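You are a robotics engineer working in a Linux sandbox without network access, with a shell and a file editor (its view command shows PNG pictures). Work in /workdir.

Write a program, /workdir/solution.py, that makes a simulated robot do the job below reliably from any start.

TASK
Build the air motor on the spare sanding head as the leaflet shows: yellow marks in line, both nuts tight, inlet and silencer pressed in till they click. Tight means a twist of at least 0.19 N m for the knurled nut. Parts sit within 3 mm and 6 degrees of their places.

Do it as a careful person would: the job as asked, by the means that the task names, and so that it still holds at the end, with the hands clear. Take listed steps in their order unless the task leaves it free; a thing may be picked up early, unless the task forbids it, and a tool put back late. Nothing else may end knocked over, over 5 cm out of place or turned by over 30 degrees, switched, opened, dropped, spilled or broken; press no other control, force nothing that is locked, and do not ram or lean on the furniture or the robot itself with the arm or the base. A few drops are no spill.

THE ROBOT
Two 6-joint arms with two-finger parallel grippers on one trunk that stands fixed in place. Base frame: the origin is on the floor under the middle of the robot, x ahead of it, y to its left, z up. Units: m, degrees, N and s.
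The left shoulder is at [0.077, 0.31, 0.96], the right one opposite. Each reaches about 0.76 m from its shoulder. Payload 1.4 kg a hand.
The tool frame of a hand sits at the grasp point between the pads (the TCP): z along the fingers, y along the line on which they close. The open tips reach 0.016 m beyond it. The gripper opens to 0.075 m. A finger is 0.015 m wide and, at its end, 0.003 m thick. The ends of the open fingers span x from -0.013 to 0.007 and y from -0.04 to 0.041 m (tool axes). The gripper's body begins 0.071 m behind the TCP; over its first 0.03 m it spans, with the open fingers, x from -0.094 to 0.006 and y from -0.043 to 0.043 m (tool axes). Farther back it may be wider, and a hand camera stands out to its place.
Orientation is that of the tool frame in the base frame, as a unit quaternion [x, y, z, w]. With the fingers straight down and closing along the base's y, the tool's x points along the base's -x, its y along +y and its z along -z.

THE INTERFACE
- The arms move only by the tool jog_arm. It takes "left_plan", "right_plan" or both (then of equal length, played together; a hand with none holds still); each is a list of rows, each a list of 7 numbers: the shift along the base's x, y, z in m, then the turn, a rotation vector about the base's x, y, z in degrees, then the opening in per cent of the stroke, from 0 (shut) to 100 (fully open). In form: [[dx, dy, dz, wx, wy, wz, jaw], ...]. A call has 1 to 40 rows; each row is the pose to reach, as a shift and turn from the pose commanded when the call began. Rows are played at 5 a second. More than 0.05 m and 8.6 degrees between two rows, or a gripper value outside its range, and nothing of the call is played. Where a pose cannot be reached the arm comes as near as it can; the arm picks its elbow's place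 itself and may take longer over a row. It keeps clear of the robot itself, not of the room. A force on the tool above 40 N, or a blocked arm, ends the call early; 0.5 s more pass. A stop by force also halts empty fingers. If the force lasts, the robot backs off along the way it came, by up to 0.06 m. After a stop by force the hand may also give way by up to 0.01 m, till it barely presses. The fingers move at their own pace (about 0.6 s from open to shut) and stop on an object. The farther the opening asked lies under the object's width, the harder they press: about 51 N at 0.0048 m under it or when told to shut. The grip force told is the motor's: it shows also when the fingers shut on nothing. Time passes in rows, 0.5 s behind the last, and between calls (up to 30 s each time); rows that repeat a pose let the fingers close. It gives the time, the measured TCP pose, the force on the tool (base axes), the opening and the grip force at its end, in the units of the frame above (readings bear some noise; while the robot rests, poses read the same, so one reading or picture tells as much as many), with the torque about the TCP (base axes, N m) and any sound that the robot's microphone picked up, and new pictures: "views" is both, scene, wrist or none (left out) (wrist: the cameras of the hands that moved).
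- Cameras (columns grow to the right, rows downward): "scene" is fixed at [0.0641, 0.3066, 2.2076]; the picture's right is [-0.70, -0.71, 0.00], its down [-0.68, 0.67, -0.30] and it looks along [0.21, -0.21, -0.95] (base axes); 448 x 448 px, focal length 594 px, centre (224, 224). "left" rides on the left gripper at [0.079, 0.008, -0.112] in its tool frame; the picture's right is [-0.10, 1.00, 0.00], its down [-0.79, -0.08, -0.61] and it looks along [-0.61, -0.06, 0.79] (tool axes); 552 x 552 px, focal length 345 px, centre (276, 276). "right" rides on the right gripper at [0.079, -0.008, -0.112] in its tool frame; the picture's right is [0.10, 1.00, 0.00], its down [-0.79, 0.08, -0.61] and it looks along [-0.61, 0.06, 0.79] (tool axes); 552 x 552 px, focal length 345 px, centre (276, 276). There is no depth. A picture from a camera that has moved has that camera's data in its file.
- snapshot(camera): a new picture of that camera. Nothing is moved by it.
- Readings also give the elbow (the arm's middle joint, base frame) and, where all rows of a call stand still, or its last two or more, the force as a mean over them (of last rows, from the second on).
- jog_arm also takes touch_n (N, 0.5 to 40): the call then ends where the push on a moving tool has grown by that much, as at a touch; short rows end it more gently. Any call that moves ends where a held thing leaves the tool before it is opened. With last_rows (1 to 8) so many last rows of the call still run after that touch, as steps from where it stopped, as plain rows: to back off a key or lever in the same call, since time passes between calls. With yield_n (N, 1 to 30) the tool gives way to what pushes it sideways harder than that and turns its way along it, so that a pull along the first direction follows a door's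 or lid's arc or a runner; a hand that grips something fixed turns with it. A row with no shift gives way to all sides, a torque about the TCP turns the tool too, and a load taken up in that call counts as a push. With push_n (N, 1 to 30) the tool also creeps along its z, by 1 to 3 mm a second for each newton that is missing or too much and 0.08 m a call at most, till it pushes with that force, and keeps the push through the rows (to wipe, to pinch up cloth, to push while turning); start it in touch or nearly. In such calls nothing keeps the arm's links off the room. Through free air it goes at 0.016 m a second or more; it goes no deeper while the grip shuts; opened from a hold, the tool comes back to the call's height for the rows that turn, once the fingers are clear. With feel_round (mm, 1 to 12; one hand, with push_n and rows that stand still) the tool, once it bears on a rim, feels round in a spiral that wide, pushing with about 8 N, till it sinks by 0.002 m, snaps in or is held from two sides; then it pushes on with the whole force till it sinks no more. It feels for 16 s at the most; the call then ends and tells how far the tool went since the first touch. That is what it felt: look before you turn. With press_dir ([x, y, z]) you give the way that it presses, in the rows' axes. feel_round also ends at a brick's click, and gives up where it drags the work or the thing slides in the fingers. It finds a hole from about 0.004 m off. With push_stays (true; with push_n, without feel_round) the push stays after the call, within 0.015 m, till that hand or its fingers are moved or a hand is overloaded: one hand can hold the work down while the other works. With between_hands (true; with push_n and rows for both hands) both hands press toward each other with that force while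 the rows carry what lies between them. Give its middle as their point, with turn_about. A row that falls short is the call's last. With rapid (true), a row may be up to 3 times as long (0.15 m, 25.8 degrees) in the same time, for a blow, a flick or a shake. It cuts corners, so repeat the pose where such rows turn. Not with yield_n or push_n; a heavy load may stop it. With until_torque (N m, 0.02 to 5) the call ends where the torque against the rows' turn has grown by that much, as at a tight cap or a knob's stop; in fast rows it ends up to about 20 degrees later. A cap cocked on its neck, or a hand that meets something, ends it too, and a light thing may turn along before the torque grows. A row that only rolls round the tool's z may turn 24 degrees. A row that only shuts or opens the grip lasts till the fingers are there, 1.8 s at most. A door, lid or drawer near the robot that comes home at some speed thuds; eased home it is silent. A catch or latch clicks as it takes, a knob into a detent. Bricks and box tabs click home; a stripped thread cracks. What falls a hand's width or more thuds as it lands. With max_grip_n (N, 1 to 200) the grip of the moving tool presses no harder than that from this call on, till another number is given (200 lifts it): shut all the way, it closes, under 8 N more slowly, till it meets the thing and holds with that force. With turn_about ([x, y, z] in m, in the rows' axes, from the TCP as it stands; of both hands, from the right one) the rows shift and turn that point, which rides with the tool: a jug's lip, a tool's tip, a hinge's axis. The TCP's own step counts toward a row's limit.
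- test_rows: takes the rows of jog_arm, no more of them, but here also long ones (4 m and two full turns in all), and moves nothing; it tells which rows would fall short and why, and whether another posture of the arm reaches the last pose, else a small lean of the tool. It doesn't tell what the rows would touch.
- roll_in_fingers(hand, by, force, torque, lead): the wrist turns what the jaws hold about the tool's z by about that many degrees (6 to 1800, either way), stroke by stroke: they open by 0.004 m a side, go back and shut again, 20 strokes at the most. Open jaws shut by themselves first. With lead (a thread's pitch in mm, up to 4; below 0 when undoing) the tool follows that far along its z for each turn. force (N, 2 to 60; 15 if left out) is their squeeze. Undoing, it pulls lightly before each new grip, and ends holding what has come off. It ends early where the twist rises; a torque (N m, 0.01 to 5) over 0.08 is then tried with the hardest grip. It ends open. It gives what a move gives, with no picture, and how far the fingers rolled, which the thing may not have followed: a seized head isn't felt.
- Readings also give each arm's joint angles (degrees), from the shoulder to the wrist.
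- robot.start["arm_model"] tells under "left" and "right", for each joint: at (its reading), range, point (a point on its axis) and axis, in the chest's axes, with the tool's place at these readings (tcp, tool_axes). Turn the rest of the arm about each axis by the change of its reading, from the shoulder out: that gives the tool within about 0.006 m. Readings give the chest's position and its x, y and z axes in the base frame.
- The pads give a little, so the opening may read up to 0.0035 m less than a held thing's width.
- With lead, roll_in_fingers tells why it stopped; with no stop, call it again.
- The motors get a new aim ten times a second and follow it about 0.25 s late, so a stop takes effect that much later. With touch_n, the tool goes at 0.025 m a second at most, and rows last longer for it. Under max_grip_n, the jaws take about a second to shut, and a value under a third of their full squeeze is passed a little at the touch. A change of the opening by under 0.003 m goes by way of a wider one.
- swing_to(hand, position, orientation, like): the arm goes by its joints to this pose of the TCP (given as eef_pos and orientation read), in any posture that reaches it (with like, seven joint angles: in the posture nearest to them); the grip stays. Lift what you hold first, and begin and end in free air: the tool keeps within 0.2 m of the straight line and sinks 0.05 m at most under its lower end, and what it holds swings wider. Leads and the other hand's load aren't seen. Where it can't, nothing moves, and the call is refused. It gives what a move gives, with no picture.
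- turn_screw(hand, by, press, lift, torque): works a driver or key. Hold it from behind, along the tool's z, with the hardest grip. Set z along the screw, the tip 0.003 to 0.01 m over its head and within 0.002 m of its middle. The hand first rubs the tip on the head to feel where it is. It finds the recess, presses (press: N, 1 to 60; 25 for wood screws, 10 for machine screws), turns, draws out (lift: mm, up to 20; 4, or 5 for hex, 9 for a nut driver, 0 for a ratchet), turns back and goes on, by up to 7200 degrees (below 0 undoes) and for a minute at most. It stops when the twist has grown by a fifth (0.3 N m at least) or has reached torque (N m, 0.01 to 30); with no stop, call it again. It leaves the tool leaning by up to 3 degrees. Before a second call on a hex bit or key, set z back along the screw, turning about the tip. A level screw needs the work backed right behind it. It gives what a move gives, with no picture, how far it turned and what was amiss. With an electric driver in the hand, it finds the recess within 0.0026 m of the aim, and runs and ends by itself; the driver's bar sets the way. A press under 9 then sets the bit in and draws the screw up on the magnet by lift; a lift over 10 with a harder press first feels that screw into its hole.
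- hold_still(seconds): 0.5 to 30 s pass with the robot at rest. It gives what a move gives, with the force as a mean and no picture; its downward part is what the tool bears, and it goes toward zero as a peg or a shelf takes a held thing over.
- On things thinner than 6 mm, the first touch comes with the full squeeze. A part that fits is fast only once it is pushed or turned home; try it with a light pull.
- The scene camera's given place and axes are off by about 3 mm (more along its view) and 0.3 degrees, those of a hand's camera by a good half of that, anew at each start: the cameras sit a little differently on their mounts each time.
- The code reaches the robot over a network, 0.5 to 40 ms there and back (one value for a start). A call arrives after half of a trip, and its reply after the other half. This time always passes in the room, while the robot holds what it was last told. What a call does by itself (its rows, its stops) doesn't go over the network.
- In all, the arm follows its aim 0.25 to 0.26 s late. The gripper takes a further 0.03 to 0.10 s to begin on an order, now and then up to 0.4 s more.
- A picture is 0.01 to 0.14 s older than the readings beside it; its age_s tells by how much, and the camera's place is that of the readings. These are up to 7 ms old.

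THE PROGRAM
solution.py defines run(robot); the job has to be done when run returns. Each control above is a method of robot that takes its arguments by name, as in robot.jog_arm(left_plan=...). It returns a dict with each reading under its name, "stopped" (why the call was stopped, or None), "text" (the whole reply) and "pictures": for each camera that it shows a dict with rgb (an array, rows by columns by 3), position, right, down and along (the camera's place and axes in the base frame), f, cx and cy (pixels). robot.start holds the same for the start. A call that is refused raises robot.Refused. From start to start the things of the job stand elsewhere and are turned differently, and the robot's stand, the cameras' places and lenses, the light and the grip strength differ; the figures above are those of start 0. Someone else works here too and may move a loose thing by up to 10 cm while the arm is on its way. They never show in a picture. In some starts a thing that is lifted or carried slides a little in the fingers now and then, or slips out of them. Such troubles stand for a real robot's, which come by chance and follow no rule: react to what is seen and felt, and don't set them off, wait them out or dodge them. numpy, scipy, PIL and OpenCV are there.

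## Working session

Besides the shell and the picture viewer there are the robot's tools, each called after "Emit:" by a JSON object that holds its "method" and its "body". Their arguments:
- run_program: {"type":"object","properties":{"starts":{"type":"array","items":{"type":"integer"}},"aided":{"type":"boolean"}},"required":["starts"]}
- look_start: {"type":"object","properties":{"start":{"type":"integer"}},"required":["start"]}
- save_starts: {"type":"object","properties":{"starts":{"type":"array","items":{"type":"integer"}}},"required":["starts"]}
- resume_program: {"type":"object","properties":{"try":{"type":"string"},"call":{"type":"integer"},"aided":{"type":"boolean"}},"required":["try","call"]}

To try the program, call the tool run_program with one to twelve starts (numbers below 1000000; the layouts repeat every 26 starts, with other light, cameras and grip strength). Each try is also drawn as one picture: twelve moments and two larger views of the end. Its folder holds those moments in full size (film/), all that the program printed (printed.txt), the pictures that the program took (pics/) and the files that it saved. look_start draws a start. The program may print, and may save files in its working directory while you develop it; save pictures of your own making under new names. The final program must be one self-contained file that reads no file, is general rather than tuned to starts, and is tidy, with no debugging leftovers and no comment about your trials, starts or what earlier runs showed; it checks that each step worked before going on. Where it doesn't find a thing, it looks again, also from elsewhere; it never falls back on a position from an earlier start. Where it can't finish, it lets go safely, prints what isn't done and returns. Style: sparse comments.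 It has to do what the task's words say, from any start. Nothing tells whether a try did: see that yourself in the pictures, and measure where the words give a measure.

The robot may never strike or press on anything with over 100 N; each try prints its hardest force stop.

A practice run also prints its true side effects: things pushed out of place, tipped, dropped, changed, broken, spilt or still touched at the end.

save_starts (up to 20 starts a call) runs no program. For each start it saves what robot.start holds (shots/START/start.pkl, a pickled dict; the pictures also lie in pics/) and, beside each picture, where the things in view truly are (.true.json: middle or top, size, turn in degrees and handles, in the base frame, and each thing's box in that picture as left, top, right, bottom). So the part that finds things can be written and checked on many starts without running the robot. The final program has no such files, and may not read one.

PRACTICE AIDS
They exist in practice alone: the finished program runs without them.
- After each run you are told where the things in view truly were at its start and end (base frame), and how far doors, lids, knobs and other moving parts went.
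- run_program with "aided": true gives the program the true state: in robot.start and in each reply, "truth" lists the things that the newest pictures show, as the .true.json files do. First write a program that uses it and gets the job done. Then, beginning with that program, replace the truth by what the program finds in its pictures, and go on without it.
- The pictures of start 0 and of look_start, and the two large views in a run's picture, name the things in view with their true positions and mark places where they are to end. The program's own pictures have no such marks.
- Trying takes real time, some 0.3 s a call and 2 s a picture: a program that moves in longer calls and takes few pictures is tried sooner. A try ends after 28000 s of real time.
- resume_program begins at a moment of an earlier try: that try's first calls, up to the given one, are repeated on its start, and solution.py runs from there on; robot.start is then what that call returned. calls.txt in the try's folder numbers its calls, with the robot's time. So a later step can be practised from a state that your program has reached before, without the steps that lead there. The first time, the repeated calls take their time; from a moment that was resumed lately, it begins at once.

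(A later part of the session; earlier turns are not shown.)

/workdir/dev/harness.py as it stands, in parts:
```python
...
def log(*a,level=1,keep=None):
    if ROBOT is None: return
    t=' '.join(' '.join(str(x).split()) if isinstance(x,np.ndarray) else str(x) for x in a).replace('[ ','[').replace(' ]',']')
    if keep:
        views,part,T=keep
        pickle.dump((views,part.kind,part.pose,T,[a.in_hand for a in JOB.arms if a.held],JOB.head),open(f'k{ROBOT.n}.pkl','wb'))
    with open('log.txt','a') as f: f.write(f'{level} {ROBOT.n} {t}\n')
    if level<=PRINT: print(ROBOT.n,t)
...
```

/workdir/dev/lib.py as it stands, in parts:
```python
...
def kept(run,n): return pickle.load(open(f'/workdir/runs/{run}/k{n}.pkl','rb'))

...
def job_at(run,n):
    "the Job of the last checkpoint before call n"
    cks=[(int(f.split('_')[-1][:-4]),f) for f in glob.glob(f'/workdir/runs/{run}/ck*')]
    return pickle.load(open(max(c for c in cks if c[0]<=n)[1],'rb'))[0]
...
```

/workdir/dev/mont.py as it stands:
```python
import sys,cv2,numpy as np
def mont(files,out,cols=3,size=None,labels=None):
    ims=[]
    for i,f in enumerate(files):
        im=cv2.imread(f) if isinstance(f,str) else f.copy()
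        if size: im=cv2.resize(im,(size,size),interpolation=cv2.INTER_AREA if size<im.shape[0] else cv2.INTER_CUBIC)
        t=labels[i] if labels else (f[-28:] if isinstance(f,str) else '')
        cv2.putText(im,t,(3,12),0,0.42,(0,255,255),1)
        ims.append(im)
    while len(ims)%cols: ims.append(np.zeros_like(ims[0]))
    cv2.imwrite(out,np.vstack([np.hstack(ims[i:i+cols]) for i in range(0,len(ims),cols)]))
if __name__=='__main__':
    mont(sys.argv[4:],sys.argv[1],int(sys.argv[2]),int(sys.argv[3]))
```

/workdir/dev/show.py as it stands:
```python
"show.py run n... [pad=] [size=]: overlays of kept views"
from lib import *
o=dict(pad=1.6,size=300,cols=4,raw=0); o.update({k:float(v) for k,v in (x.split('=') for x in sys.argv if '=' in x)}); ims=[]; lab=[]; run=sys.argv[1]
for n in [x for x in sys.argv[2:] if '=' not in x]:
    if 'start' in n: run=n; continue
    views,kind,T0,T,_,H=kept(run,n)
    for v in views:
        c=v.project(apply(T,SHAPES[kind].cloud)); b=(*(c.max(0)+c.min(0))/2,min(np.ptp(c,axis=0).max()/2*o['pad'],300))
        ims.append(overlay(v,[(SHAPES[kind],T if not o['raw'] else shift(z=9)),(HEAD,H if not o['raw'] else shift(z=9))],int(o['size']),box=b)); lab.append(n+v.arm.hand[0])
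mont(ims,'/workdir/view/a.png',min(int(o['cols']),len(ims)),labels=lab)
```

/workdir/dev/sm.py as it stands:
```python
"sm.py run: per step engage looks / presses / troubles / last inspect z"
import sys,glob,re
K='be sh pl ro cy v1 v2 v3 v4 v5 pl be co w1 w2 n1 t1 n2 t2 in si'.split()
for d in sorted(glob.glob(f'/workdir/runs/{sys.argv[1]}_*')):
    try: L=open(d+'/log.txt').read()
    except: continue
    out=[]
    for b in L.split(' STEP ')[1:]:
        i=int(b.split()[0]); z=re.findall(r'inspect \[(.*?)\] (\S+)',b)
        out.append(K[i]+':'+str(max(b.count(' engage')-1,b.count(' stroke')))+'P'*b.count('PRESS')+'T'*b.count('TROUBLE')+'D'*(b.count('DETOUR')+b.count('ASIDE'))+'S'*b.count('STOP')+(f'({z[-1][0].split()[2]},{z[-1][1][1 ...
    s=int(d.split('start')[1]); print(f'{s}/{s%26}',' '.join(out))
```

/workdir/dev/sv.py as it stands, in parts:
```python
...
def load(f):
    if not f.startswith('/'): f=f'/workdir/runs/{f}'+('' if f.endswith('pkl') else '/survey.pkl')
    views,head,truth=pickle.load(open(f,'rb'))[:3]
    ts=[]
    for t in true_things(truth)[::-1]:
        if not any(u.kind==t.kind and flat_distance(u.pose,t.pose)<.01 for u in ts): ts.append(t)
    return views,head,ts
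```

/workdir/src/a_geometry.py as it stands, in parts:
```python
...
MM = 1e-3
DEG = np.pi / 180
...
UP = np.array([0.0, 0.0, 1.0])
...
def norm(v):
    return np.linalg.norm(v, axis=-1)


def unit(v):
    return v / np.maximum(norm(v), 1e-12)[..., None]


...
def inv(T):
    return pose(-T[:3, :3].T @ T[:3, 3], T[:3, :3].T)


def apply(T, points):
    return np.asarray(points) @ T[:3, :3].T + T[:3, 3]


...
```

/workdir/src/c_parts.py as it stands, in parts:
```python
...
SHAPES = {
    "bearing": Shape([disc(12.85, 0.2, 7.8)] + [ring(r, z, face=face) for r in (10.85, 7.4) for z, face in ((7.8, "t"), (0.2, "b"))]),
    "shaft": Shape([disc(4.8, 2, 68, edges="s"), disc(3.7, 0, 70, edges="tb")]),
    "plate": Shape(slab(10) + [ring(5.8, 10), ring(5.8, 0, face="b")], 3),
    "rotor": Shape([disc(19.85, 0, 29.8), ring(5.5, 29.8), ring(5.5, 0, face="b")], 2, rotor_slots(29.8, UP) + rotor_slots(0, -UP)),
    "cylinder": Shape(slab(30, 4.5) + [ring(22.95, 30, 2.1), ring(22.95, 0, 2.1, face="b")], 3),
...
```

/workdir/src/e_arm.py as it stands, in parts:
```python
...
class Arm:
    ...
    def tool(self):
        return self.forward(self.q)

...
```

Emit:
{"method": "run_program", "body": {"starts": [66,48,73,77,56,75,42,80,53,76,70,58], "aided": true}}

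```text
start 66: the program ran to its end; ended at 2611 s after 1594 calls; force stops 0; side effects: am washer0 on the floor; picture: runs/035_start66/film.png
truly, at the start (base frame, m): ball bearing middle [0.367, 0.139, 0.744], turned -101.0 degrees; ball bearing middle [0.384, -0.119, 0.744], turned -120.0 degrees; motor shaft middle [0.64, 0.25, 0.781], turned -91.0 degrees; end plate middle [0.406, 0.238, 0.745], turned 94.0 degrees; end plate middle [0.411, -0.198, 0.745], turned 1.0 degrees; rotor middle [0.367, 0.35, 0.755], turned 28.0 degrees; motor cylinder middle [0.802, 0.337, 0.755], turned 90.0 degrees; vane middle [0.633, 0.299, 0.761], turned -91.0 degrees; vane middle [0.665, 0.299, 0.761], turned -91.0 degrees; motor cover middle [0.556, -0.149, 0.754], turned 175.0 degrees; knurled nut middle [0.389, -0.115, 0.757], turned 90.0 degrees; knurled nut middle [0.47, -0.113, 0.749], turned 108.0 degrees; air inlet middle [0.473, -0.357, 0.762], turned -112.0 degrees; silencer middle [0.595, -0.383, 0.764], turned -83.0 degrees
truly, at the end (base frame, m): ball bearing middle [0.54, 0.048, 0.864], turned -53.0 degrees; end plate middle [0.54, 0.048, 0.815], turned 90.0 degrees; end plate middle [0.54, 0.048, 0.855], turned -90.0 degrees; motor cylinder middle [0.54, 0.048, 0.835], turned -90.0 degrees; motor cover middle [0.41, 0.235, 0.754], turned -13.0 degrees; knurled nut middle [0.411, -0.202, 0.749], turned -71.0 degrees; knurled nut middle [0.47, -0.113, 0.749], turned 108.0 degrees; air inlet middle [0.473, -0.357, 0.762], turned -112.0 degrees; silencer middle [0.595, -0.383, 0.764], turned -83.0 degrees; vane block middle [0.598, 0.278, 0.754], turned -91.0 degrees; parts board middle [0.616, -0.266, 0.75], turned -92.0 degrees
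the plate is not where it was; trying again
the washer slipped out of the fingers; trying again
the fingers missed the washer; trying again
the washer cannot be put in as it is held; trying again
the washer is not where it was; trying again
the washer is not where it was; trying again
952 TROUBLE washer gone
the fingers missed the washer; trying again
no washer is to be seen; trying again
the fingers missed the washer; trying again
the fingers missed the washer; trying again
no washer is to be seen; trying again
step 13 1592 sol.Lost: the fingers missed the washer

real 2713 cpu 574 calls 1594

start 48: the program ran to its end; ended at 1975 s after 1178 calls; force stops 1, the hardest at 40 N; side effects: none; picture: runs/035_start48/film.png
truly, at the start (base frame, m): ball bearing middle [0.515, 0.232, 0.744], turned 114.0 degrees; ball bearing middle [0.549, -0.147, 0.744], turned 91.0 degrees; motor shaft middle [0.603, 0.33, 0.781], turned -93.0 degrees; end plate middle [0.418, 0.3, 0.745], turned -69.0 degrees; end plate middle [0.451, -0.192, 0.745], turned 25.0 degrees; rotor middle [0.578, 0.171, 0.755], turned -160.0 degrees; motor cylinder middle [0.799, 0.366, 0.755], turned 37.0 degrees; vane middle [0.501, 0.384, 0.761], turned -93.0 degrees; vane middle [0.533, 0.382, 0.761], turned -93.0 degrees; vane middle [0.565, 0.381, 0.761], turned -93.0 degrees; vane middle [0.597, 0.379, 0.761], turned -93.0 degrees; vane middle [0.629, 0.377, 0.761], turned -93.0 degrees; motor cover middle [0.637, -0.216, 0.754], turned -95.0 degrees; washer middle [0.409, -0.308, 0.757], turned -82.0 degrees; washer middle [0.415, -0.352, 0.757], turned -82.0 degrees; knurled nut middle [0.548, -0.216, 0.749], turned 36.0 degrees
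truly, at the end (base frame, m): end plate middle [0.54, -0.002, 0.815], turned -90.0 degrees; end plate middle [0.54, -0.002, 0.855], turned 90.0 degrees; motor cylinder middle [0.54, -0.002, 0.835], turned -90.0 degrees; motor cover middle [0.54, -0.002, 0.874], turned -90.0 degrees; washer middle [0.54, 0.034, 0.877], turned -79.0 degrees; knurled nut middle [0.548, -0.216, 0.749], turned 36.0 degrees; knurled nut middle [0.521, -0.44, 0.749], turned -141.0 degrees; air inlet middle [0.657, -0.403, 0.762], turned -103.0 degrees; silencer middle [0.43, -0.18, 0.764], turned -62.0 degrees; parts board middle [0.48, -0.32, 0.75], turned -82.0 degrees; vane block middle [0.53, 0.376, 0.754], turned -87.0 degrees
the vane is not in its slot; trying again
the bearing is not where it was; trying again
707 TROUBLE washer gone
the washer slipped out of the fingers; trying again
the washer is not where it was; trying again
the fingers missed the washer; trying again
the washer is not where it was; trying again
the right arm stopped on its way; trying again
the washer is not seen in the fingers; trying again
the washer is not where it was; trying again
step 14 1176 sol.Lost: the fingers missed the washer

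real 2006 cpu 312 calls 1178

start 73: the program ran to its end; ended at 2302 s after 1294 calls; force stops 0; side effects: none; picture: runs/035_start73/film.png
truly, at the start (base frame, m): ball bearing middle [0.306, -0.127, 0.744], turned -98.0 degrees; ball bearing middle [0.514, -0.232, 0.744], turned 149.0 degrees; motor shaft middle [0.605, 0.229, 0.781], turned -82.0 degrees; end plate middle [0.742, 0.222, 0.745], turned -78.0 degrees; end plate middle [0.36, -0.293, 0.745], turned -129.0 degrees; rotor middle [0.369, 0.247, 0.755], turned 56.0 degrees; motor cylinder middle [0.426, 0.104, 0.755], turned -92.0 degrees; vane middle [0.495, 0.263, 0.761], turned -82.0 degrees; vane middle [0.527, 0.268, 0.761], turned -82.0 degrees; vane middle [0.558, 0.272, 0.761], turned -82.0 degrees; vane middle [0.59, 0.277, 0.761], turned -82.0 degrees; vane middle [0.622, 0.281, 0.761], turned -82.0 degrees; motor cover middle [0.607, -0.253, 0.754], turned 133.0 degrees; washer middle [0.538, -0.36, 0.757], turned -101.0 degrees; washer middle [0.529, -0.403, 0.757], turned -101.0 degrees; knurled nut middle [0.412, -0.435, 0.749], turned -102.0 degrees
truly, at the end (base frame, m): end plate middle [0.49, -0.102, 0.855], turned 90.0 degrees; end plate middle [0.49, -0.102, 0.815], turned 90.0 degrees; motor cylinder middle [0.49, -0.102, 0.835], turned -90.0 degrees; motor cover middle [0.49, -0.102, 0.873], turned -91.0 degrees; washer middle [0.49, -0.066, 0.877], turned -90.0 degrees; knurled nut middle [0.49, -0.138, 0.886], turned -136.0 degrees; knurled nut middle [0.49, -0.066, 0.886], turned 103.0 degrees; air inlet middle [0.474, -0.102, 0.899], turned 147.0 degrees; silencer middle [0.507, -0.102, 0.901], turned -113.0 degrees; vane block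 middle [0.544, 0.255, 0.754], turned -80.0 degrees; parts board middle [0.6, -0.394, 0.75], turned -101.0 degrees
the vane is not where it was; trying again
real 2205 cpu 255 calls 1294

start 77: the program ran to its end; ended at 2044 s after 1124 calls; force stops 0; side effects: none; picture: runs/035_start77/film.png
truly, at the start (base frame, m): ball bearing middle [0.321, 0.202, 0.744], turned -24.0 degrees; ball bearing middle [0.315, -0.091, 0.744], turned -175.0 degrees; motor shaft middle [0.599, 0.278, 0.781], turned -85.0 degrees; end plate middle [0.541, 0.116, 0.745], turned -132.0 degrees; end plate middle [0.325, -0.373, 0.745], turned 170.0 degrees; rotor middle [0.696, 0.312, 0.755], turned -179.0 degrees; motor cylinder middle [0.404, 0.262, 0.755], turned -63.0 degrees; vane middle [0.491, 0.317, 0.761], turned -85.0 degrees; vane middle [0.523, 0.32, 0.761], turned -85.0 degrees; vane middle [0.555, 0.323, 0.761], turned -85.0 degrees; vane middle [0.587, 0.326, 0.761], turned -85.0 degrees; vane middle [0.619, 0.329, 0.761], turned -85.0 degrees; motor cover middle [0.515, -0.254, 0.754], turned -50.0 degrees; washer middle [0.446, -0.375, 0.757], turned -94.0 degrees; washer middle [0.443, -0.419, 0.757], turned -94.0 degrees; knurled nut middle [0.79, -0.403, 0.749], turned -8.0 degrees
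truly, at the end (base frame, m): end plate middle [0.49, -0.052, 0.855], turned -90.0 degrees; end plate middle [0.49, -0.051, 0.815], turned 90.0 degrees; motor cylinder middle [0.49, -0.051, 0.835], turned -90.0 degrees; motor cover middle [0.49, -0.052, 0.873], turned -90.0 degrees; washer middle [0.49, -0.016, 0.877], turned -172.0 degrees; knurled nut middle [0.49, -0.088, 0.886], turned 69.0 degrees; knurled nut middle [0.49, -0.016, 0.886], turned 57.0 degrees; air inlet middle [0.473, -0.052, 0.899], turned 12.0 degrees; silencer middle [0.506, -0.052, 0.901], turned 57.0 degrees; vane block middle [0.556, 0.301, 0.754], turned -84.0 degrees; parts board middle [0.512, -0.402, 0.75], turned -93.0 degrees
the bearing is not where it was; trying again
the vane is not where it was; trying again
the washer slipped out of the fingers; trying again
the washer slipped out of the fingers; trying again
real 2047 cpu 205 calls 1124

start 56: the program ran to its end; ended at 1529 s after 933 calls; force stops 0; side effects: none; picture: runs/035_start56/film.png
truly, at the start (base frame, m): ball bearing middle [0.377, 0.055, 0.744], turned -160.0 degrees; ball bearing middle [0.385, -0.131, 0.744], turned -114.0 degrees; motor shaft middle [0.63, 0.247, 0.781], turned -62.0 degrees; end plate middle [0.378, 0.269, 0.745], turned 25.0 degrees; end plate middle [0.499, -0.216, 0.745], turned -103.0 degrees; rotor middle [0.431, 0.172, 0.755], turned -177.0 degrees; motor cylinder middle [0.555, 0.492, 0.755], turned -172.0 degrees; vane middle [0.515, 0.242, 0.761], turned -62.0 degrees; vane middle [0.544, 0.257, 0.761], turned -62.0 degrees; vane middle [0.572, 0.272, 0.761], turned -62.0 degrees; vane middle [0.6, 0.287, 0.761], turned -62.0 degrees; vane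 middle [0.628, 0.302, 0.761], turned -62.0 degrees; motor cover middle [0.395, -0.298, 0.754], turned -180.0 degrees; washer middle [0.615, -0.223, 0.757], turned -77.0 degrees; washer middle [0.625, -0.266, 0.757], turned -77.0 degrees; knurled nut middle [0.372, -0.038, 0.749], turned 4.0 degrees
truly, at the end (base frame, m): ball bearing middle [0.54, -0.002, 0.864], turned -52.0 degrees; end plate middle [0.54, -0.002, 0.815], turned 90.0 degrees; end plate middle [0.54, -0.002, 0.855], turned -90.0 degrees; motor cylinder middle [0.54, -0.002, 0.835], turned -90.0 degrees; motor cover middle [0.431, 0.127, 0.754], turned -150.0 degrees; washer middle [0.663, -0.053, 0.741], turned 166.0 degrees; knurled nut middle [0.372, -0.038, 0.749], turned 4.0 degrees; knurled nut middle [0.742, -0.328, 0.749], turned -135.0 degrees; air inlet middle [0.411, -0.209, 0.762], turned 154.0 degrees; silencer middle [0.457, -0.357, 0.764], turned -14.0 degrees; vane block middle [0.581, 0.252, 0.754], turned -62.0 degrees
the fingers missed the vane; trying again
the washer slipped out of the fingers; trying again
the washer slipped out of the fingers; trying again
the washer is not where it was; trying again
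the washer cannot be put in as it is held; trying again
the washer is not where it was; trying again
step 13 933 sol.Failure: the washer is out of reach

real 1462 cpu 242 calls 933

start 75: the program ran to its end; ended at 1653 s after 885 calls; force stops 0; side effects: none; picture: runs/035_start75/film.png
truly, at the start (base frame, m): ball bearing middle [0.509, 0.127, 0.744], turned 64.0 degrees; ball bearing middle [0.411, -0.219, 0.744], turned -56.0 degrees; motor shaft middle [0.521, 0.264, 0.781], turned -85.0 degrees; end plate middle [0.312, 0.345, 0.745], turned -23.0 degrees; end plate middle [0.287, -0.103, 0.745], turned -58.0 degrees; rotor middle [0.741, 0.223, 0.755], turned -115.0 degrees; motor cylinder middle [0.373, 0.132, 0.755], turned -36.0 degrees; vane middle [0.413, 0.304, 0.761], turned -85.0 degrees; vane middle [0.445, 0.307, 0.761], turned -85.0 degrees; vane middle [0.54, 0.315, 0.761], turned -85.0 degrees; motor cover middle [0.259, -0.278, 0.754], turned 2.0 degrees; washer middle [0.46, -0.403, 0.757], turned -92.0 degrees; washer middle [0.459, -0.447, 0.757], turned -92.0 degrees; knurled nut middle [0.383, -0.302, 0.749], turned -73.0 degrees; knurled nut middle [0.495, -0.275, 0.749], turned 123.0 degrees; air inlet middle [0.384, -0.468, 0.762], turned 107.0 degrees
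truly, at the end (base frame, m): end plate middle [0.44, -0.051, 0.855], turned -90.0 degrees; end plate middle [0.44, -0.051, 0.815], turned -90.0 degrees; motor cylinder middle [0.44, -0.051, 0.835], turned -90.0 degrees; motor cover middle [0.44, -0.051, 0.873], turned -91.0 degrees; washer middle [0.44, -0.016, 0.877], turned -70.0 degrees; knurled nut middle [0.44, -0.016, 0.886], turned -128.0 degrees; knurled nut middle [0.44, -0.088, 0.886], turned 105.0 degrees; air inlet middle [0.424, -0.051, 0.899], turned -127.0 degrees; silencer middle [0.457, -0.052, 0.901], turned -72.0 degrees; vane block middle [0.477, 0.287, 0.754], turned -85.0 degrees; parts board middle [0.528, -0.427, 0.75], turned -92.0 degrees
the vane is not in its slot; trying again
real 1640 cpu 161 calls 885

start 42: the program ran to its end; ended at 1178 s after 723 calls; force stops 0; side effects: none; picture: runs/035_start42/film.png
truly, at the start (base frame, m): ball bearing middle [0.307, -0.058, 0.744], turned -10.0 degrees; ball bearing middle [0.349, -0.408, 0.744], turned -39.0 degrees; motor shaft middle [0.625, 0.279, 0.781], turned -90.0 degrees; end plate middle [0.315, 0.035, 0.745], turned 8.0 degrees; end plate middle [0.352, -0.289, 0.745], turned 16.0 degrees; rotor middle [0.617, 0.151, 0.755], turned 171.0 degrees; motor cylinder middle [0.524, 0.163, 0.755], turned 68.0 degrees; vane middle [0.521, 0.328, 0.761], turned -90.0 degrees; vane middle [0.553, 0.328, 0.761], turned -90.0 degrees; vane middle [0.585, 0.328, 0.761], turned -90.0 degrees; vane middle [0.617, 0.328, 0.761], turned -90.0 degrees; vane middle [0.649, 0.328, 0.761], turned -90.0 degrees; motor cover middle [0.492, -0.224, 0.754], turned -1.0 degrees; washer middle [0.47, -0.382, 0.757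], turned -86.0 degrees; washer middle [0.473, -0.426, 0.757], turned -86.0 degrees; knurled nut middle [0.586, -0.308, 0.749], turned 34.0 degrees
truly, at the end (base frame, m): ball bearing middle [0.349, -0.408, 0.744], turned -39.0 degrees; motor shaft middle [0.49, -0.051, 0.833], turned -115.0 degrees; end plate middle [0.315, 0.035, 0.745], turned 8.0 degrees; end plate middle [0.49, -0.051, 0.815], turned 90.0 degrees; rotor middle [0.49, -0.051, 0.835], turned 61.0 degrees; motor cylinder middle [0.49, -0.052, 0.835], turned -90.0 degrees; vane middle [0.474, -0.045, 0.851], turned -156.0 degrees; motor cover middle [0.492, -0.224, 0.754], turned -1.0 degrees; washer middle [0.47, -0.382, 0.757], turned -86.0 degrees; washer middle [0.473, -0.426, 0.757], turned -86.0 degrees; knurled nut middle [0.586, -0.308, 0.749], turned 34.0 degrees; knurled nut middle [0.306, -0.187, 0.749], turned 112.0 degrees; air inlet middle [0.606, -0.127, 0.762], turned -150.0 degrees; silencer middle [0.674, -0.404, 0.748], turned -87.0 degrees; parts board middle [0.539, -0.399, 0.75], turned -86.0 degrees; vane block middle [0.584, 0.306, 0.754], turned -90.0 degrees
the vane is not in its slot; trying again
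no grasp takes the vane to its place; trying again
no grasp takes the vane to its place; trying again
no grasp takes the vane to its place; trying again
no grasp takes the vane to its place; trying again
step 6 723 sol.Failure: no grasp takes the vane to its place

real 1280 cpu 268 calls 723

start 80: the program ran to its end; ended at 1933 s after 1078 calls; force stops 0; side effects: none; picture: runs/035_start80/film.png
truly, at the start (base frame, m): ball bearing middle [0.385, -0.176, 0.744], turned -49.0 degrees; ball bearing middle [0.419, -0.261, 0.744], turned 32.0 degrees; motor shaft middle [0.641, 0.231, 0.781], turned -84.0 degrees; end plate middle [0.451, 0.127, 0.745], turned 11.0 degrees; end plate middle [0.387, 0.003, 0.745], turned 102.0 degrees; rotor middle [0.554, 0.447, 0.755], turned 9.0 degrees; motor cylinder middle [0.443, 0.34, 0.755], turned 71.0 degrees; vane middle [0.533, 0.269, 0.761], turned -84.0 degrees; vane middle [0.565, 0.272, 0.761], turned -84.0 degrees; vane middle [0.597, 0.276, 0.761], turned -84.0 degrees; vane middle [0.629, 0.279, 0.761], turned -84.0 degrees; vane middle [0.661, 0.282, 0.761], turned -84.0 degrees; motor cover middle [0.622, -0.226, 0.754], turned 16.0 degrees; washer middle [0.486, -0.352, 0.757], turned -124.0 degrees; washer middle [0.461, -0.388, 0.757], turned -124.0 degrees; knurled nut middle [0.377, -0.324, 0.749], turned -121.0 degrees
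truly, at the end (base frame, m): end plate middle [0.54, -0.052, 0.855], turned 90.0 degrees; end plate middle [0.54, -0.052, 0.815], turned 90.0 degrees; motor cylinder middle [0.54, -0.052, 0.835], turned -90.0 degrees; motor cover middle [0.54, -0.052, 0.873], turned -91.0 degrees; washer middle [0.54, -0.016, 0.877], turned -47.0 degrees; knurled nut middle [0.54, -0.016, 0.886], turned -47.0 degrees; knurled nut middle [0.54, -0.088, 0.886], turned -66.0 degrees; air inlet middle [0.663, -0.05, 0.748], turned 145.0 degrees; silencer middle [0.559, -0.366, 0.764], turned -68.0 degrees; parts board middle [0.53, -0.408, 0.75], turned -124.0 degrees; vane block middle [0.59, 0.253, 0.754], turned -85.0 degrees
the fingers missed the vane; trying again
the inlet is not where it was; trying again
the fingers missed the inlet; trying again
no grasp takes the inlet to its place; trying again
no grasp takes the inlet to its place; trying again
no grasp takes the inlet to its place; trying again
step 19 1078 sol.Failure: no grasp takes the inlet to its place

real 1984 cpu 197 calls 1078

start 53: the program ran to its end; ended at 1785 s after 1044 calls; force stops 0; side effects: none; picture: runs/035_start53/film.png
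truly, at the start (base frame, m): ball bearing middle [0.261, -0.044, 0.744], turned 109.0 degrees; ball bearing middle [0.389, -0.103, 0.744], turned -152.0 degrees; motor shaft middle [0.533, 0.367, 0.781], turned -98.0 degrees; end plate middle [0.319, 0.409, 0.745], turned 47.0 degrees; end plate middle [0.563, -0.413, 0.745], turned 178.0 degrees; rotor middle [0.67, 0.377, 0.755], turned -160.0 degrees; motor cylinder middle [0.398, 0.262, 0.755], turned 116.0 degrees; vane middle [0.437, 0.429, 0.761], turned -98.0 degrees; vane middle [0.468, 0.425, 0.761], turned -98.0 degrees; vane middle [0.5, 0.421, 0.761], turned -98.0 degrees; vane middle [0.532, 0.416, 0.761], turned -98.0 degrees; vane middle [0.563, 0.412, 0.761], turned -98.0 degrees; motor cover middle [0.309, -0.397, 0.754], turned 155.0 degrees; washer middle [0.417, -0.25, 0.757], turned -91.0 degrees; washer middle [0.416, -0.294, 0.757], turned -91.0 degrees; knurled nut middle [0.318, -0.21, 0.749], turned 152.0 degrees
truly, at the end (base frame, m): end plate middle [0.44, 0.049, 0.815], turned -90.0 degrees; end plate middle [0.44, 0.049, 0.855], turned 90.0 degrees; motor cylinder middle [0.44, 0.049, 0.835], turned -90.0 degrees; motor cover middle [0.44, 0.048, 0.873], turned -90.0 degrees; washer middle [0.44, 0.084, 0.877], turned -18.0 degrees; washer middle [0.44, 0.012, 0.877], turned -26.0 degrees; knurled nut middle [0.44, 0.084, 0.886], turned 116.0 degrees; knurled nut middle [0.534, 0.009, 0.759], turned -23.0 degrees; air inlet middle [0.305, -0.069, 0.762], turned -46.0 degrees; silencer middle [0.551, -0.219, 0.764], turned -166.0 degrees; vane block middle [0.496, 0.399, 0.754], turned -98.0 degrees; parts board middle [0.485, -0.272, 0.75], turned -91.0 degrees
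the cylinder slipped out of the fingers; trying again
the plate slipped out of the fingers; trying again
the plate slipped out of the fingers; trying again
there is no room to draw the nut nearer; trying again
there is no room to draw the nut nearer; trying again
there is no room to draw the nut nearer; trying again
there is no room to draw the nut nearer; trying again
there is no room to draw the nut nearer; trying again
step 17 1044 sol.Failure: there is no room to draw the nut nearer

real 1909 cpu 231 calls 1044

start 76: the program ran to its end; ended at 1801 s after 1077 calls; force stops 0; side effects: none; picture: runs/035_start76/film.png
truly, at the start (base frame, m): ball bearing middle [0.333, 0.343, 0.744], turned -176.0 degrees; motor shaft middle [0.572, 0.429, 0.781], turned -84.0 degrees; end plate middle [0.32, 0.209, 0.745], turned -16.0 degrees; end plate middle [0.311, 0.027, 0.745], turned -76.0 degrees; rotor middle [0.478, 0.565, 0.755], turned 74.0 degrees; motor cylinder middle [0.548, 0.32, 0.755], turned 27.0 degrees; vane middle [0.463, 0.466, 0.761], turned -84.0 degrees; vane middle [0.495, 0.469, 0.761], turned -84.0 degrees; vane middle [0.527, 0.473, 0.761], turned -84.0 degrees; vane middle [0.559, 0.476, 0.761], turned -84.0 degrees; vane middle [0.591, 0.48, 0.761], turned -84.0 degrees; motor cover middle [0.352, -0.177, 0.754], turned 174.0 degrees; washer middle [0.457, -0.215, 0.757], turned -90.0 degrees; washer middle [0.457, -0.259, 0.757], turned -90.0 degrees; knurled nut middle [0.5, -0.054, 0.749], turned -129.0 degrees; knurled nut middle [0.517, -0.217, 0.757], turned -86.0 degrees
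truly, at the end (base frame, m): end plate middle [0.49, 0.098, 0.815], turned 90.0 degrees; motor cylinder middle [0.49, 0.098, 0.835], turned -90.0 degrees; motor cover middle [0.43, 0.298, 0.754], turned -8.0 degrees; washer middle [0.401, 0.343, 0.741], turned -132.0 degrees; washer middle [0.457, -0.259, 0.757], turned -90.0 degrees; knurled nut middle [0.5, -0.054, 0.749], turned -129.0 degrees; knurled nut middle [0.517, -0.217, 0.757], turned -86.0 degrees; air inlet middle [0.597, -0.302, 0.762], turned -55.0 degrees; silencer middle [0.623, -0.088, 0.764], turned -147.0 degrees; parts board middle [0.525, -0.237, 0.75], turned -90.0 degrees; vane block middle [0.528, 0.45, 0.754], turned -83.0 degrees
the fingers missed the vane; trying again
549 TROUBLE washer gone
the washer did not go in; trying again
the washer is not where it was; trying again
the washer is not where it was; trying again
the washer is not where it was; trying again
the washer is not where it was; trying again
step 13 1075 sol.Lost: the washer is not where it was

real 1844 cpu 284 calls 1077

start 70: the program ran to its end; ended at 1675 s after 865 calls; force stops 0; side effects: none; picture: runs/035_start70/film.png
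truly, at the start (base frame, m): ball bearing middle [0.261, 0.226, 0.744], turned -163.0 degrees; ball bearing middle [0.197, -0.364, 0.744], turned 179.0 degrees; motor shaft middle [0.513, 0.286, 0.781], turned -114.0 degrees; end plate middle [0.232, -0.008, 0.745], turned 58.0 degrees; end plate middle [0.248, -0.198, 0.745], turned -83.0 degrees; rotor middle [0.312, 0.098, 0.755], turned -175.0 degrees; motor cylinder middle [0.418, 0.139, 0.755], turned -79.0 degrees; vane middle [0.438, 0.373, 0.761], turned -114.0 degrees; vane middle [0.467, 0.36, 0.761], turned -114.0 degrees; vane middle [0.496, 0.347, 0.761], turned -114.0 degrees; vane middle [0.526, 0.334, 0.761], turned -114.0 degrees; vane middle [0.555, 0.321, 0.761], turned -114.0 degrees; motor cover middle [0.485, -0.246, 0.754], turned 95.0 degrees; washer middle [0.269, -0.377, 0.757], turned -77.0 degrees; washer middle [0.279, -0.42, 0.757], turned -77.0 degrees; knurled nut middle [0.486, -0.38, 0.749], turned 160.0 degrees
truly, at the end (base frame, m): end plate middle [0.39, -0.052, 0.855], turned 90.0 degrees; end plate middle [0.39, -0.052, 0.815], turned 91.0 degrees; motor cylinder middle [0.39, -0.052, 0.835], turned -90.0 degrees; motor cover middle [0.39, -0.052, 0.873], turned -90.0 degrees; washer middle [0.39, -0.088, 0.877], turned -178.0 degrees; washer middle [0.39, -0.016, 0.877], turned -128.0 degrees; knurled nut middle [0.39, -0.016, 0.886], turned -166.0 degrees; knurled nut middle [0.39, -0.088, 0.886], turned -118.0 degrees; air inlet middle [0.373, -0.051, 0.899], turned -113.0 degrees; silencer middle [0.406, -0.052, 0.901], turned 75.0 degrees; parts board middle [0.339, -0.383, 0.75], turned -77.0 degrees; vane block middle [0.486, 0.327, 0.754], turned -113.0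 degrees
the fingers missed the vane; trying again
the nut is not where it was; trying again
real 1678 cpu 116 calls 865

start 58: the program ran to its end; ended at 1618 s after 954 calls; force stops 0; side effects: none; picture: runs/035_start58/film.png
truly, at the start (base frame, m): ball bearing middle [0.245, -0.081, 0.744], turned -16.0 degrees; ball bearing middle [0.469, -0.496, 0.744], turned -75.0 degrees; motor shaft middle [0.558, 0.256, 0.781], turned -92.0 degrees; end plate middle [0.363, 0.116, 0.745], turned 69.0 degrees; end plate middle [0.414, -0.249, 0.745], turned -103.0 degrees; rotor middle [0.367, 0.264, 0.755], turned -164.0 degrees; motor cylinder middle [0.502, 0.163, 0.755], turned -140.0 degrees; vane middle [0.455, 0.309, 0.761], turned -92.0 degrees; vane middle [0.487, 0.307, 0.761], turned -92.0 degrees; vane middle [0.519, 0.306, 0.761], turned -92.0 degrees; vane middle [0.551, 0.305, 0.761], turned -92.0 degrees; vane middle [0.583, 0.304, 0.761], turned -92.0 degrees; motor cover middle [0.539, -0.217, 0.754], turned 110.0 degrees; washer middle [0.303, -0.393, 0.757], turned -81.0 degrees; washer middle [0.309, -0.437, 0.757], turned -81.0 degrees; knurled nut middle [0.242, -0.184, 0.749], turned 7.0 degrees
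truly, at the end (base frame, m): end plate middle [0.44, -0.052, 0.855], turned 90.0 degrees; end plate middle [0.44, -0.052, 0.815], turned -90.0 degrees; motor cylinder middle [0.44, -0.052, 0.835], turned -90.0 degrees; motor cover middle [0.44, -0.052, 0.873], turned -90.0 degrees; washer middle [0.439, -0.088, 0.877], turned -139.0 degrees; knurled nut middle [0.44, -0.016, 0.886], turned 36.0 degrees; knurled nut middle [0.389, -0.192, 0.751], turned -153.0 degrees; air inlet middle [0.316, -0.276, 0.762], turned 101.0 degrees; silencer middle [0.595, -0.418, 0.764], turned 93.0 degrees; parts board middle [0.373, -0.41, 0.75], turned -86.0 degrees; vane block middle [0.517, 0.284, 0.754], turned -91.0 degrees
the fingers missed the vane; trying again
the nut is not where it was; trying again
the nut is not where it was; trying again
the nut is not where it was; trying again
the nut is not where it was; trying again
the nut is not where it was; trying again
the nut is not where it was; trying again
the nut is not where it was; trying again
the nut is not where it was; trying again
step 17 952 sol.Lost: the nut is not where it was

real 1642 cpu 211 calls 954
```

```bash
cd /workdir
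python3 dev/sm.py 035; cat > dev/st <<'EOF'
#!/bin/bash
# st run step [level]: log of a step
a=$(grep "STEP $2 " /workdir/runs/$1/log.txt | cut -d' ' -f2); b=$(grep "STEP $(($2+1)) " /workdir/runs/$1/log.txt | cut -d' ' -f2); /workdir/dev/lg $1 $a ${b:-99999} ${3:-2} | grep -v " land" | sed -n '/STEP/,$p' | cut -c1-${W:-130}
EOF
chmod +x dev/st; for s in 66 56; do dev/st 035_start$s 13 | head -32; done
```

```text
42/16 be:1 sh:1 pl:1 ro:1 cy:1D v1:9 v2:1TTTTTT(5.1,.29)
48/22 be:1 sh:1 pl:1 ro:2 cy:1D v1:1 v2:1(5.3,.52) v3:2 v4:1T(1.2,.54) v5:2(1.9,.76) pl:1DD be:1T co:1D w1:10TTTS w2:0TTTTTTS
53/1 be:1 sh:1(1.,.86) pl:1 ro:1 cy:1TDS v1:1 v2:1(0.7,.48) v3:3 v4:2 v5:7 pl:1TTDSS be:2 co:1D w1:1 w2:1 n1:1 t1:18 n2:0TTTTTT
56/4 be:1 sh:1 pl:1D ro:1 cy:1D v1:1 v2:1 v3:1 v4:1 v5:1T pl:1DD be:1 co:1D w1:3TTTTTTSS
58/6 be:1 sh:1 pl:1 ro:1 cy:1S v1:3 v2:1 v3:1 v4:1(0.7,.47) v5:3T(1.7,.78) pl:1 be:1 co:1 w1:3 w2:1 n1:1TTT t1:16(1.,.88) n2:0TTTTTTD
66/14 be:1 sh:1 pl:1T ro:2 cy:1D v1:2 v2:1(2.,.58) v3:2(3.4,.38) v4:1(-0.9,.31) v5:2 pl:1D be:2D co:1D w1:3TTTTTTTTTTTTS(12.1,.4)
70/18 be:1 sh:1 pl:1 ro:1 cy:1 v1:2(1.3,.76) v2:1 v3:3 v4:1(1.,.75) v5:1T(1.1,.85) pl:1D be:11P co:1 w1:1 w2:1 n1:1T t1:15 n2:1 t2:15 in:1 si:1
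73/21 be:1 sh:1 pl:1D ro:1 cy:1 v1:1(1.2,.68) v2:1 v3:1 v4:1 v5:1T pl:1D be:1 co:1 w1:1 w2:1 n1:1 t1:18 n2:1 t2:15 in:1 si:1
75/23 be:1 sh:1 pl:1 ro:1 cy:1 v1:1(1.,.87) v2:1(1.,.74) v3:1(1.1,.77) v4:3T(1.,.8) v5:0 pl:1D be:2 co:1 w1:1 w2:1 n1:1 t1:15 n2:1 t2:15 in:1 si:1
76/24 be:1 sh:1 pl:1 ro:2 cy:1 v1:2 v2:1 v3:1 v4:1T(3.4,.33) v5:1(1.5,.7) pl:1 be:1 co:1D w1:14TTTTTTT(-0.7,.34)
77/25 be:1T sh:1 pl:1 ro:1 cy:1 v1:2 v2:1(2.8,.38) v3:2(0.9,.57) v4:3 v5:1T pl:1D be:2 co:1D w1:5TTSS w2:1 n1:1 t1:20 n2:1 t2:15 in:1 si:1
80/2 be:1 sh:1 pl:2D ro:1 cy:1D(0.1,.57) v1:2 v2:3T v3:1 v4:1(-0.7,.24) v5:2D pl:1D be:1 co:1D(0.6,.51) w1:3 w2:1 n1:1 t1:22 n2:1 t2:20 in:0TTTTTT
631 STEP 13 1149 None
631 FETCH washer [.555 -.239 .756] right 1.66 pitch 45
633 relocate washer [.5 .1 0 0 .1 0] .96 48
635 relocate washer [.4 0 0 .1 .2 0] .92 48
635 pick miss [1.7 .6 -2.5] [0 .2 .3]
637 relocate washer [-.3 -.3 0 .1 -.5 0] .85 48
637 pick miss [1.7 -.5 -.2] [.1 -.5 0]
638 width 15.4 7.0
644 held [-.5 .2 0 -.2 -2.5 .2] .57 57
644 engage [1.1 -2.3 -11.4 -2.1 1.8 0]
646 STOP stopped in row 7 (right hand): the held thing left the tool; the commanded pose is now the measured one []
648 TROUBLE the washer slipped out of the fingers
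670 heard: thud, thud
686 STOCK missing [] [('washer', .7, 0)]
686 FETCH washer [.456 -.039 .75] left 1.69 pitch 30
688 relocate washer [2.6 -1.5 -2.7 0 .2 0] .52 0
690 relocate washer [1.6 1.5 -.2 0 0 0] .54 48
690 pick miss [4.1 2.4 -3.2] [.2 0 .1]
692 relocate washer [.4 -.2 .1 0 0 0] .57 48
692 pick miss [-.3 .6 -.4] [.4 .1 -.1]
694 width 10.1 17.2
696 TROUBLE the fingers missed the washer
732 STOCK missing ['washer'] []
782 STOCK missing [] []
782 FETCH washer [.525 .05 .886] left 1.85 pitch 30
784 relocate washer [.4 -.2 -.6 0 0 0] .71 48
786 relocate washer [.8 -.3 -.3 .1 .1 0] .73 48
786 pick miss [2.5 2.1 -2.6] [.2 .1 .1]
788 relocate washer [1. -.2 -.4 .1 .1 0] .73 48
788 pick miss [1.1 .2 -1.] [.2 .2 -.1]
789 pick miss [1.1 -.1 1.9] [0 -.2 .1]
790 pick miss [-.4 -.1 -1.1] [0 -.1 0]
571 STEP 13 843 None
571 FETCH washer [.615 -.221 .756] right 1.78 pitch 45
573 relocate washer [.1 .3 0 -.1 -.3 0] .91 48
575 relocate washer [.1 -.4 0 .8 .2 0] .79 48
575 pick miss [1.7 -.4 -.4] [.7 -.1 -.2]
577 relocate washer [-.2 .3 0 -.2 .3 0] .75 48
577 pick miss [.1 -1.2 -.7] [.1 -.1 .2]
578 width 16.4 12.2
584 held [0 -.3 .6 0 -5.5 -.1] .71 46
584 engage [1.8 .9 -7.4 -2.3 4.8 0]
586 STOP stopped in row 20 (right hand): the held thing left the tool; the commanded pose is now the measured one []
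588 TROUBLE the washer slipped out of the fingers
627 STOCK missing ['washer'] []
677 STOCK missing [] []
677 FETCH washer [.624 -.264 .756] right 1.78 pitch 45
679 relocate washer [-.5 .1 0 .1 -.5 0] .9 48
681 relocate washer [.2 -.1 0 .1 .6 0] .72 48
681 pick miss [-.3 -.4 -2.5] [-.1 .8 -.3]
683 relocate washer [0 0 0 .4 -.2 0] .79 48
683 pick miss [2.2 1.8 -1.7] [1. 0 .1]
684 pick miss [-.2 -1.2 .1] [-.1 .2 -.6]
685 width 15.3 13.7
691 held [-.4 -.2 -1.7 0 6.3 0] .62 43
691 engage [1.1 1.5 -12.6 4. -4.9 0]
693 STOP stopped in row 34 (right hand): the held thing left the tool; the commanded pose is now the measured one []
695 TROUBLE the washer slipped out of the fingers
734 STOCK missing ['washer'] [('washer', .71, 0)]
784 STOCK missing [] [('washer', .71, 0), ('washer', .68, 0)]
784 FETCH washer [.452 -.088 .75] left 1.66 pitch 40
786 relocate washer [1.1 .1 -.7 0 0 0] .65 48
788 relocate washer [-.1 -.4 .3 0 0 0] .49 48
788 pick miss [1.7 -.3 -2.3] [.3 0 .2]
```

```bash
cd /workdir; for s in 48 76 77; do echo == $s; dev/st 035_start$s 13 | grep -v -E "relocate|miss |camera" | head -24; done; for r in runs/035_* runs/032_start{57,62,63,71}; do grep -h -E "FETCH washer" $r/log.txt | head -2 | awk '{printf "%s %s,", $(NF-3), $NF}'; echo -n " ${r#*start} | "; done
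```

```text
== 48
663 STEP 13 1153 None
663 FETCH washer [.419 -.352 .756] right 1.74 pitch 45
671 width 15.4 8.9
677 held [-.4 0 0 .2 .6 -.2] .74 46
677 engage [1.6 -1. -8.8 .8 -.2 0]
680 held [0 0 -.1 .1 -1.2 -.1] .63 45
680 engage [3.3 -1.9 1.4 -.3 .7 0]
684 held [-.1 0 0 0 -1.1 0] .67 43
684 engage [-.4 1.8 1.4 -.5 .9 0]
688 held [-.5 0 0 -.1 -5.6 0] .69 42
688 engage [1.5 1.1 1.9 -2.4 4.1 -.1]
692 held [-.1 .2 -.1 -.1 -5.7 .1] .82 42
692 engage [2.2 .4 2.3 -2.7 4.3 -.1]
696 held [-.7 .2 0 0 -11.3 0] .64 29
696 engage [5.7 1.5 11.1 -5.1 8. -.3]
701 inspect [-.3 .3 .2 -.1 0 0] .39 75
704 inspect [-.4 .5 12.1 -.1 -.1 0] .52 48
707 inspect [.2 0 17.3 0 .3 0] .37 48
707 TROUBLE washer gone
743 STOCK missing [] [('washer', .69, 0)]
743 FETCH washer [.412 -.307 .756] right 1.73 pitch 45
750 width 14.9 6.4
756 held [0 .2 -.1 0 1. 0] .68 47
756 engage [1.4 -.8 -9.7 .9 -.6 0]
== 76
516 STEP 13 867 None
516 FETCH washer [.458 -.214 .756] right 1.5 pitch 45
523 width 15.5 10.5
529 held [-.4 .1 .4 0 .4 0] .77 53
529 engage [1.2 -.4 -7.9 .6 -.5 0]
532 held [-.8 .3 1.8 0 -26.6 .1] .68 52
532 engage [.4 -.9 4. -18.1 18.8 2.8]
534 slide [.5 1.9 9.7 13.2 -13.4 .3] 0
536 slide [1.9 5.7 7.4 13.6 -13.7 .4] 0
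538 slide [2.6 4. 6.3 13.6 -13.6 .2] 0
543 inspect [.2 0 10.8 0 .3 1.7] .54 65
546 inspect [-.1 0 11.9 .2 -.3 1.7] .52 48
549 inspect [.2 .2 -.7 0 0 1.7] .34 38
549 TROUBLE washer gone
585 STOCK missing ['washer'] []
635 STOCK missing [] []
635 FETCH washer [.472 .098 .886] left 1.87 pitch 25
645 width 15.8 17.2
651 held [-.3 0 -.3 .1 -.6 0] .71 35
651 engage [4.8 3.3 -15.2 0 .1 0]
656 held [.2 .1 .7 -.1 8.1 .1] .74 35
656 engage [3.8 3.2 -14.4 3.4 -7.3 .2]
661 held [-.4 .1 -.1 -.1 1. 0] .69 35
661 engage [4.8 4.2 -14.1 .7 -.5 0]
== 77
522 STEP 13 935 None
522 FETCH washer [.448 -.374 .756] right 1.83 pitch 30
529 width 16.0 9.6
535 held [-.6 .1 -.4 0 -.6 0] .89 50
535 engage [.2 .2 -8.7 -.2 .3 0]
536 STOP stopped in row 16 (right hand): the held thing left the tool; the commanded pose is now the measured one []
538 TROUBLE the washer slipped out of the fingers
577 STOCK missing [] []
577 FETCH washer [.364 -.05 .74] right 1.83 pitch 30
585 width 15.0 15.6
592 held [-1.1 -.1 .2 -.1 -5. 0] .55 59
592 engage [-1.3 1.2 -10 -2.7 4.1 .1]
594 STOP stopped in row 36 (right hand): the held thing left the tool; the commanded pose is now the measured one []
596 TROUBLE the washer slipped out of the fingers
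634 STOCK missing ['washer'] []
684 STOCK missing [] []
684 FETCH washer [.491 -.016 .876] right 1.68 pitch 30
692 width 14.7 16.5
698 held [1.2 0 -.4 -.1 9.8 .1] .65 57
698 engage [2.1 1.4 -7.6 5.2 -8.5 -.3]
702 held [-1.4 0 1.4 -.1 -14.3 0] .65 42
702 engage [.5 .8 10.6 -6.8 11. -.4]
707 inspect [.4 -.4 .2 .1 -.6 -.2] .88 76
707 STEP 14 1253 None
 42 | right 45,right 45, 48 | right 35,right 25, 53 | right 45,right 45, 56 | right 20,right 0, 58 | right 45,left 30, 66 | right -10,right -10, 70 | right 30,right 20, 73 | right 25,right 15, 75 | right 45,left 25, 76 | right 30,right 30, 77 | right 45,right 40, 80 | right 15,right 0, 57 | right 40,right 30, 62 | right 0,right 0, 63 | right 30,right -25, 71 | 
```

```bash
cd /workdir/dev; python3 show.py 035_start66 644 035_start56 584 691 035_start73 $(/workdir/dev/st 035_start73 13 | grep held | head -1 | cut -d' ' -f1) pad=3 size=250 raw=0
```

```text
(no output)
```

View /workdir/view/a.png

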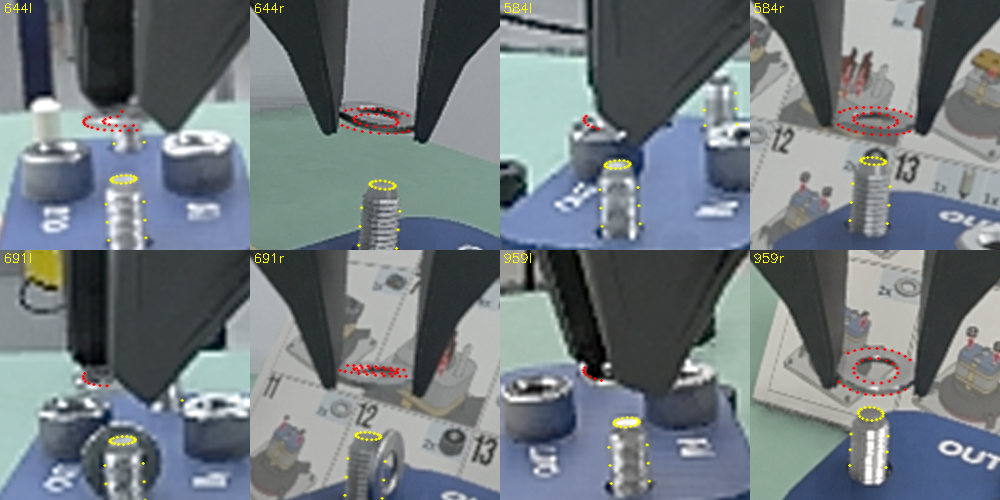

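```bash
cd /workdir/dev; cat >> lib.py <<'EOF'
def truths_of(run):
    f=open(f'/workdir/runs/{run}/truth.pkl','rb'); R={}
    while 1:
        try: n,t=pickle.load(f); R[n]=t
        except EOFError: return R
def true_head(run):
    R=truths_of(run); H=job_at(run,100).head
    P=[t[1] for n in R for t in R[n] if t[0] in('plate','cylinder') and norm(np.array(t[1][:2])-H[:2,3])<.008 and t[1][2]<.84]
    return np.r_[np.mean(P,0)[:2],.74]
def true_near(R,n,kind,p):
    c=[t for k in (n,n-1) for t in R.get(k,[]) if t[0]==kind]
    return min(c,key=lambda t:norm(np.array(t[1])-p)) if c else None
EOF
cat > he.py <<'EOF'
"he.py RUN kind: error of held estimates against the truth (along sight, across, z)"
from lib import *
import re
for d in sorted(glob.glob(f'/workdir/runs/{sys.argv[1]}*')):
    run=d.split('/')[-1]; out=[]; R=truths_of(run); H0=true_head(run)
    for n,s in re.findall(r'^2 (\d+) +held \[.*?\] (\S+)',open(d+'/log.txt').read(),re.M):
        views,kind,T0,T,ih,H=kept(run,n); n=int(n)
        if kind!=sys.argv[2] or len(out)>int(sys.argv[3]): continue
        own=min(views,key=lambda v:norm(v.tool[:3,3]-T[:3,3])); p=apply(inv(H)@T,SHAPES[kind].height/2*UP)+H0
        t=true_near(R,n,kind,p)
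        if t is None or norm(t[1]-p)>.03: continue
        s_=unit((T[:3,3]-own.camera[:3,3])*[1,1,0]); e=(t[1]-p)/MM
        out.append(f'{n}p{np.arcsin(-own.tool[2,0])/DEG:.0f}[{e@s_:.1f} {e@np.cross(UP,s_):.1f} {e[2]:.1f}]h{(t[2][1]-t[2][0])/MM:.0f}')
    print(run[9:],*out)
EOF
python3 he.py 035 washer 5
```

```text
42
48 677p45[-3.9 0.4 0.3]h2 680p45[-3.2 0.1 0.5]h2 684p44[-3.9 0.2 0.5]h2 688p42[-4.4 -0.3 1.0]h3 692p37[-4.4 0.1 1.4]h3 696p30[-5.4 -0.4 1.3]h16
53 639p35[1.1 -0.4 -0.2]h3 642p35[1.1 -0.8 0.4]h3 661p25[-1.4 -0.8 0.3]h2 664p24[-0.4 -0.8 0.3]h2Traceback (most recent call last):
  File "/workdir/dev/he.py", line 5, in <module>
    run=d.split('/')[-1]; out=[]; R=truths_of(run); H0=true_head(run)
                                                       ~~~~~~~~~^^^^^
  File "/workdir/dev/lib.py", line 100, in true_head
    R=truths_of(run); H=job_at(run,100).head
                        ~~~~~~^^^^^^^^^
  File "/workdir/dev/lib.py", line 80, in job_at
    return pickle.load(open(max(c for c in cks if c[0]<=n)[1],'rb'))[0]
                            ~~~^^^^^^^^^^^^^^^^^^^^^^^^^^^
ValueError: max() iterable argument is empty
```

```bash
cd /workdir/dev; sed -i 's/H=job_at(run,100).head/H=job_at(run,9999).head/' lib.py; python3 he.py 035 washer 5 | tail -9; grep -m3 STOCK ../runs/035_start56/log.txt
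```

```text
56 584p45[-2.3 -0.0 0.7]h2 691p45[2.6 -0.2 -1.5]h3
58 468p21[-2.1 -0.0 1.1]h2 471p20[-2.0 0.2 1.1]h2 475p19[-1.2 -0.4 1.0]h3 479p16[-0.4 -0.1 0.7]h2 497p1[-0.3 0.0 -0.4]h2 501p1[-0.3 -0.3 -0.6]h2
66 644p45[-0.1 -0.3 0.7]h4 938p45[0.8 -0.2 -0.1]h1 941p45[0.4 0.8 -0.5]h2
70 524p-10[-0.9 -0.3 1.0]h2 527p-8[-1.2 -0.1 1.1]h9 546p-11[-0.2 0.4 0.8]h2 549p-11[-0.5 -0.6 0.7]h2
73 959p30[0.4 -0.4 0.1]h2 963p24[0.7 -0.1 -0.2]h3 984p19[-1.1 0.3 -0.2]h2 987p20[-0.4 -0.5 0.2]h8
75 583p25[-0.6 -0.3 -0.1]h2 587p19[-0.5 -0.5 -0.4]h4 605p15[-0.9 -0.3 1.2]h5 608p15[-0.5 -1.1 0.6]h6
76 529p44[-3.7 0.3 0.2]h2 532p45[-6.3 -0.2 1.2]h10
77 535p30[-3.9 -0.6 1.4]h2 592p31[-0.6 -0.5 0.1]h2 698p30[1.8 -0.8 -1.5]h5 702p39[0.5 -0.4 -0.3]h7 720p14[-1.3 -1.0 0.5]h2 724p10[0.1 -1.2 -0.1]h3
80 543p45[-1.6 0.1 -0.1]h2 546p44[-1.1 0.5 0.3]h3 550p42[-1.5 -0.4 0.1]h2 554p41[-0.9 0.1 -0.0]h2 573p40[-0.1 0.3 -0.2]h2 576p40[-0.6 0.3 -0.0]h2
0 68 STOCK missing ['board'] []
0 118 STOCK missing [] []
0 429 STOCK missing [] [('inlet', 0.71, 0)]
```

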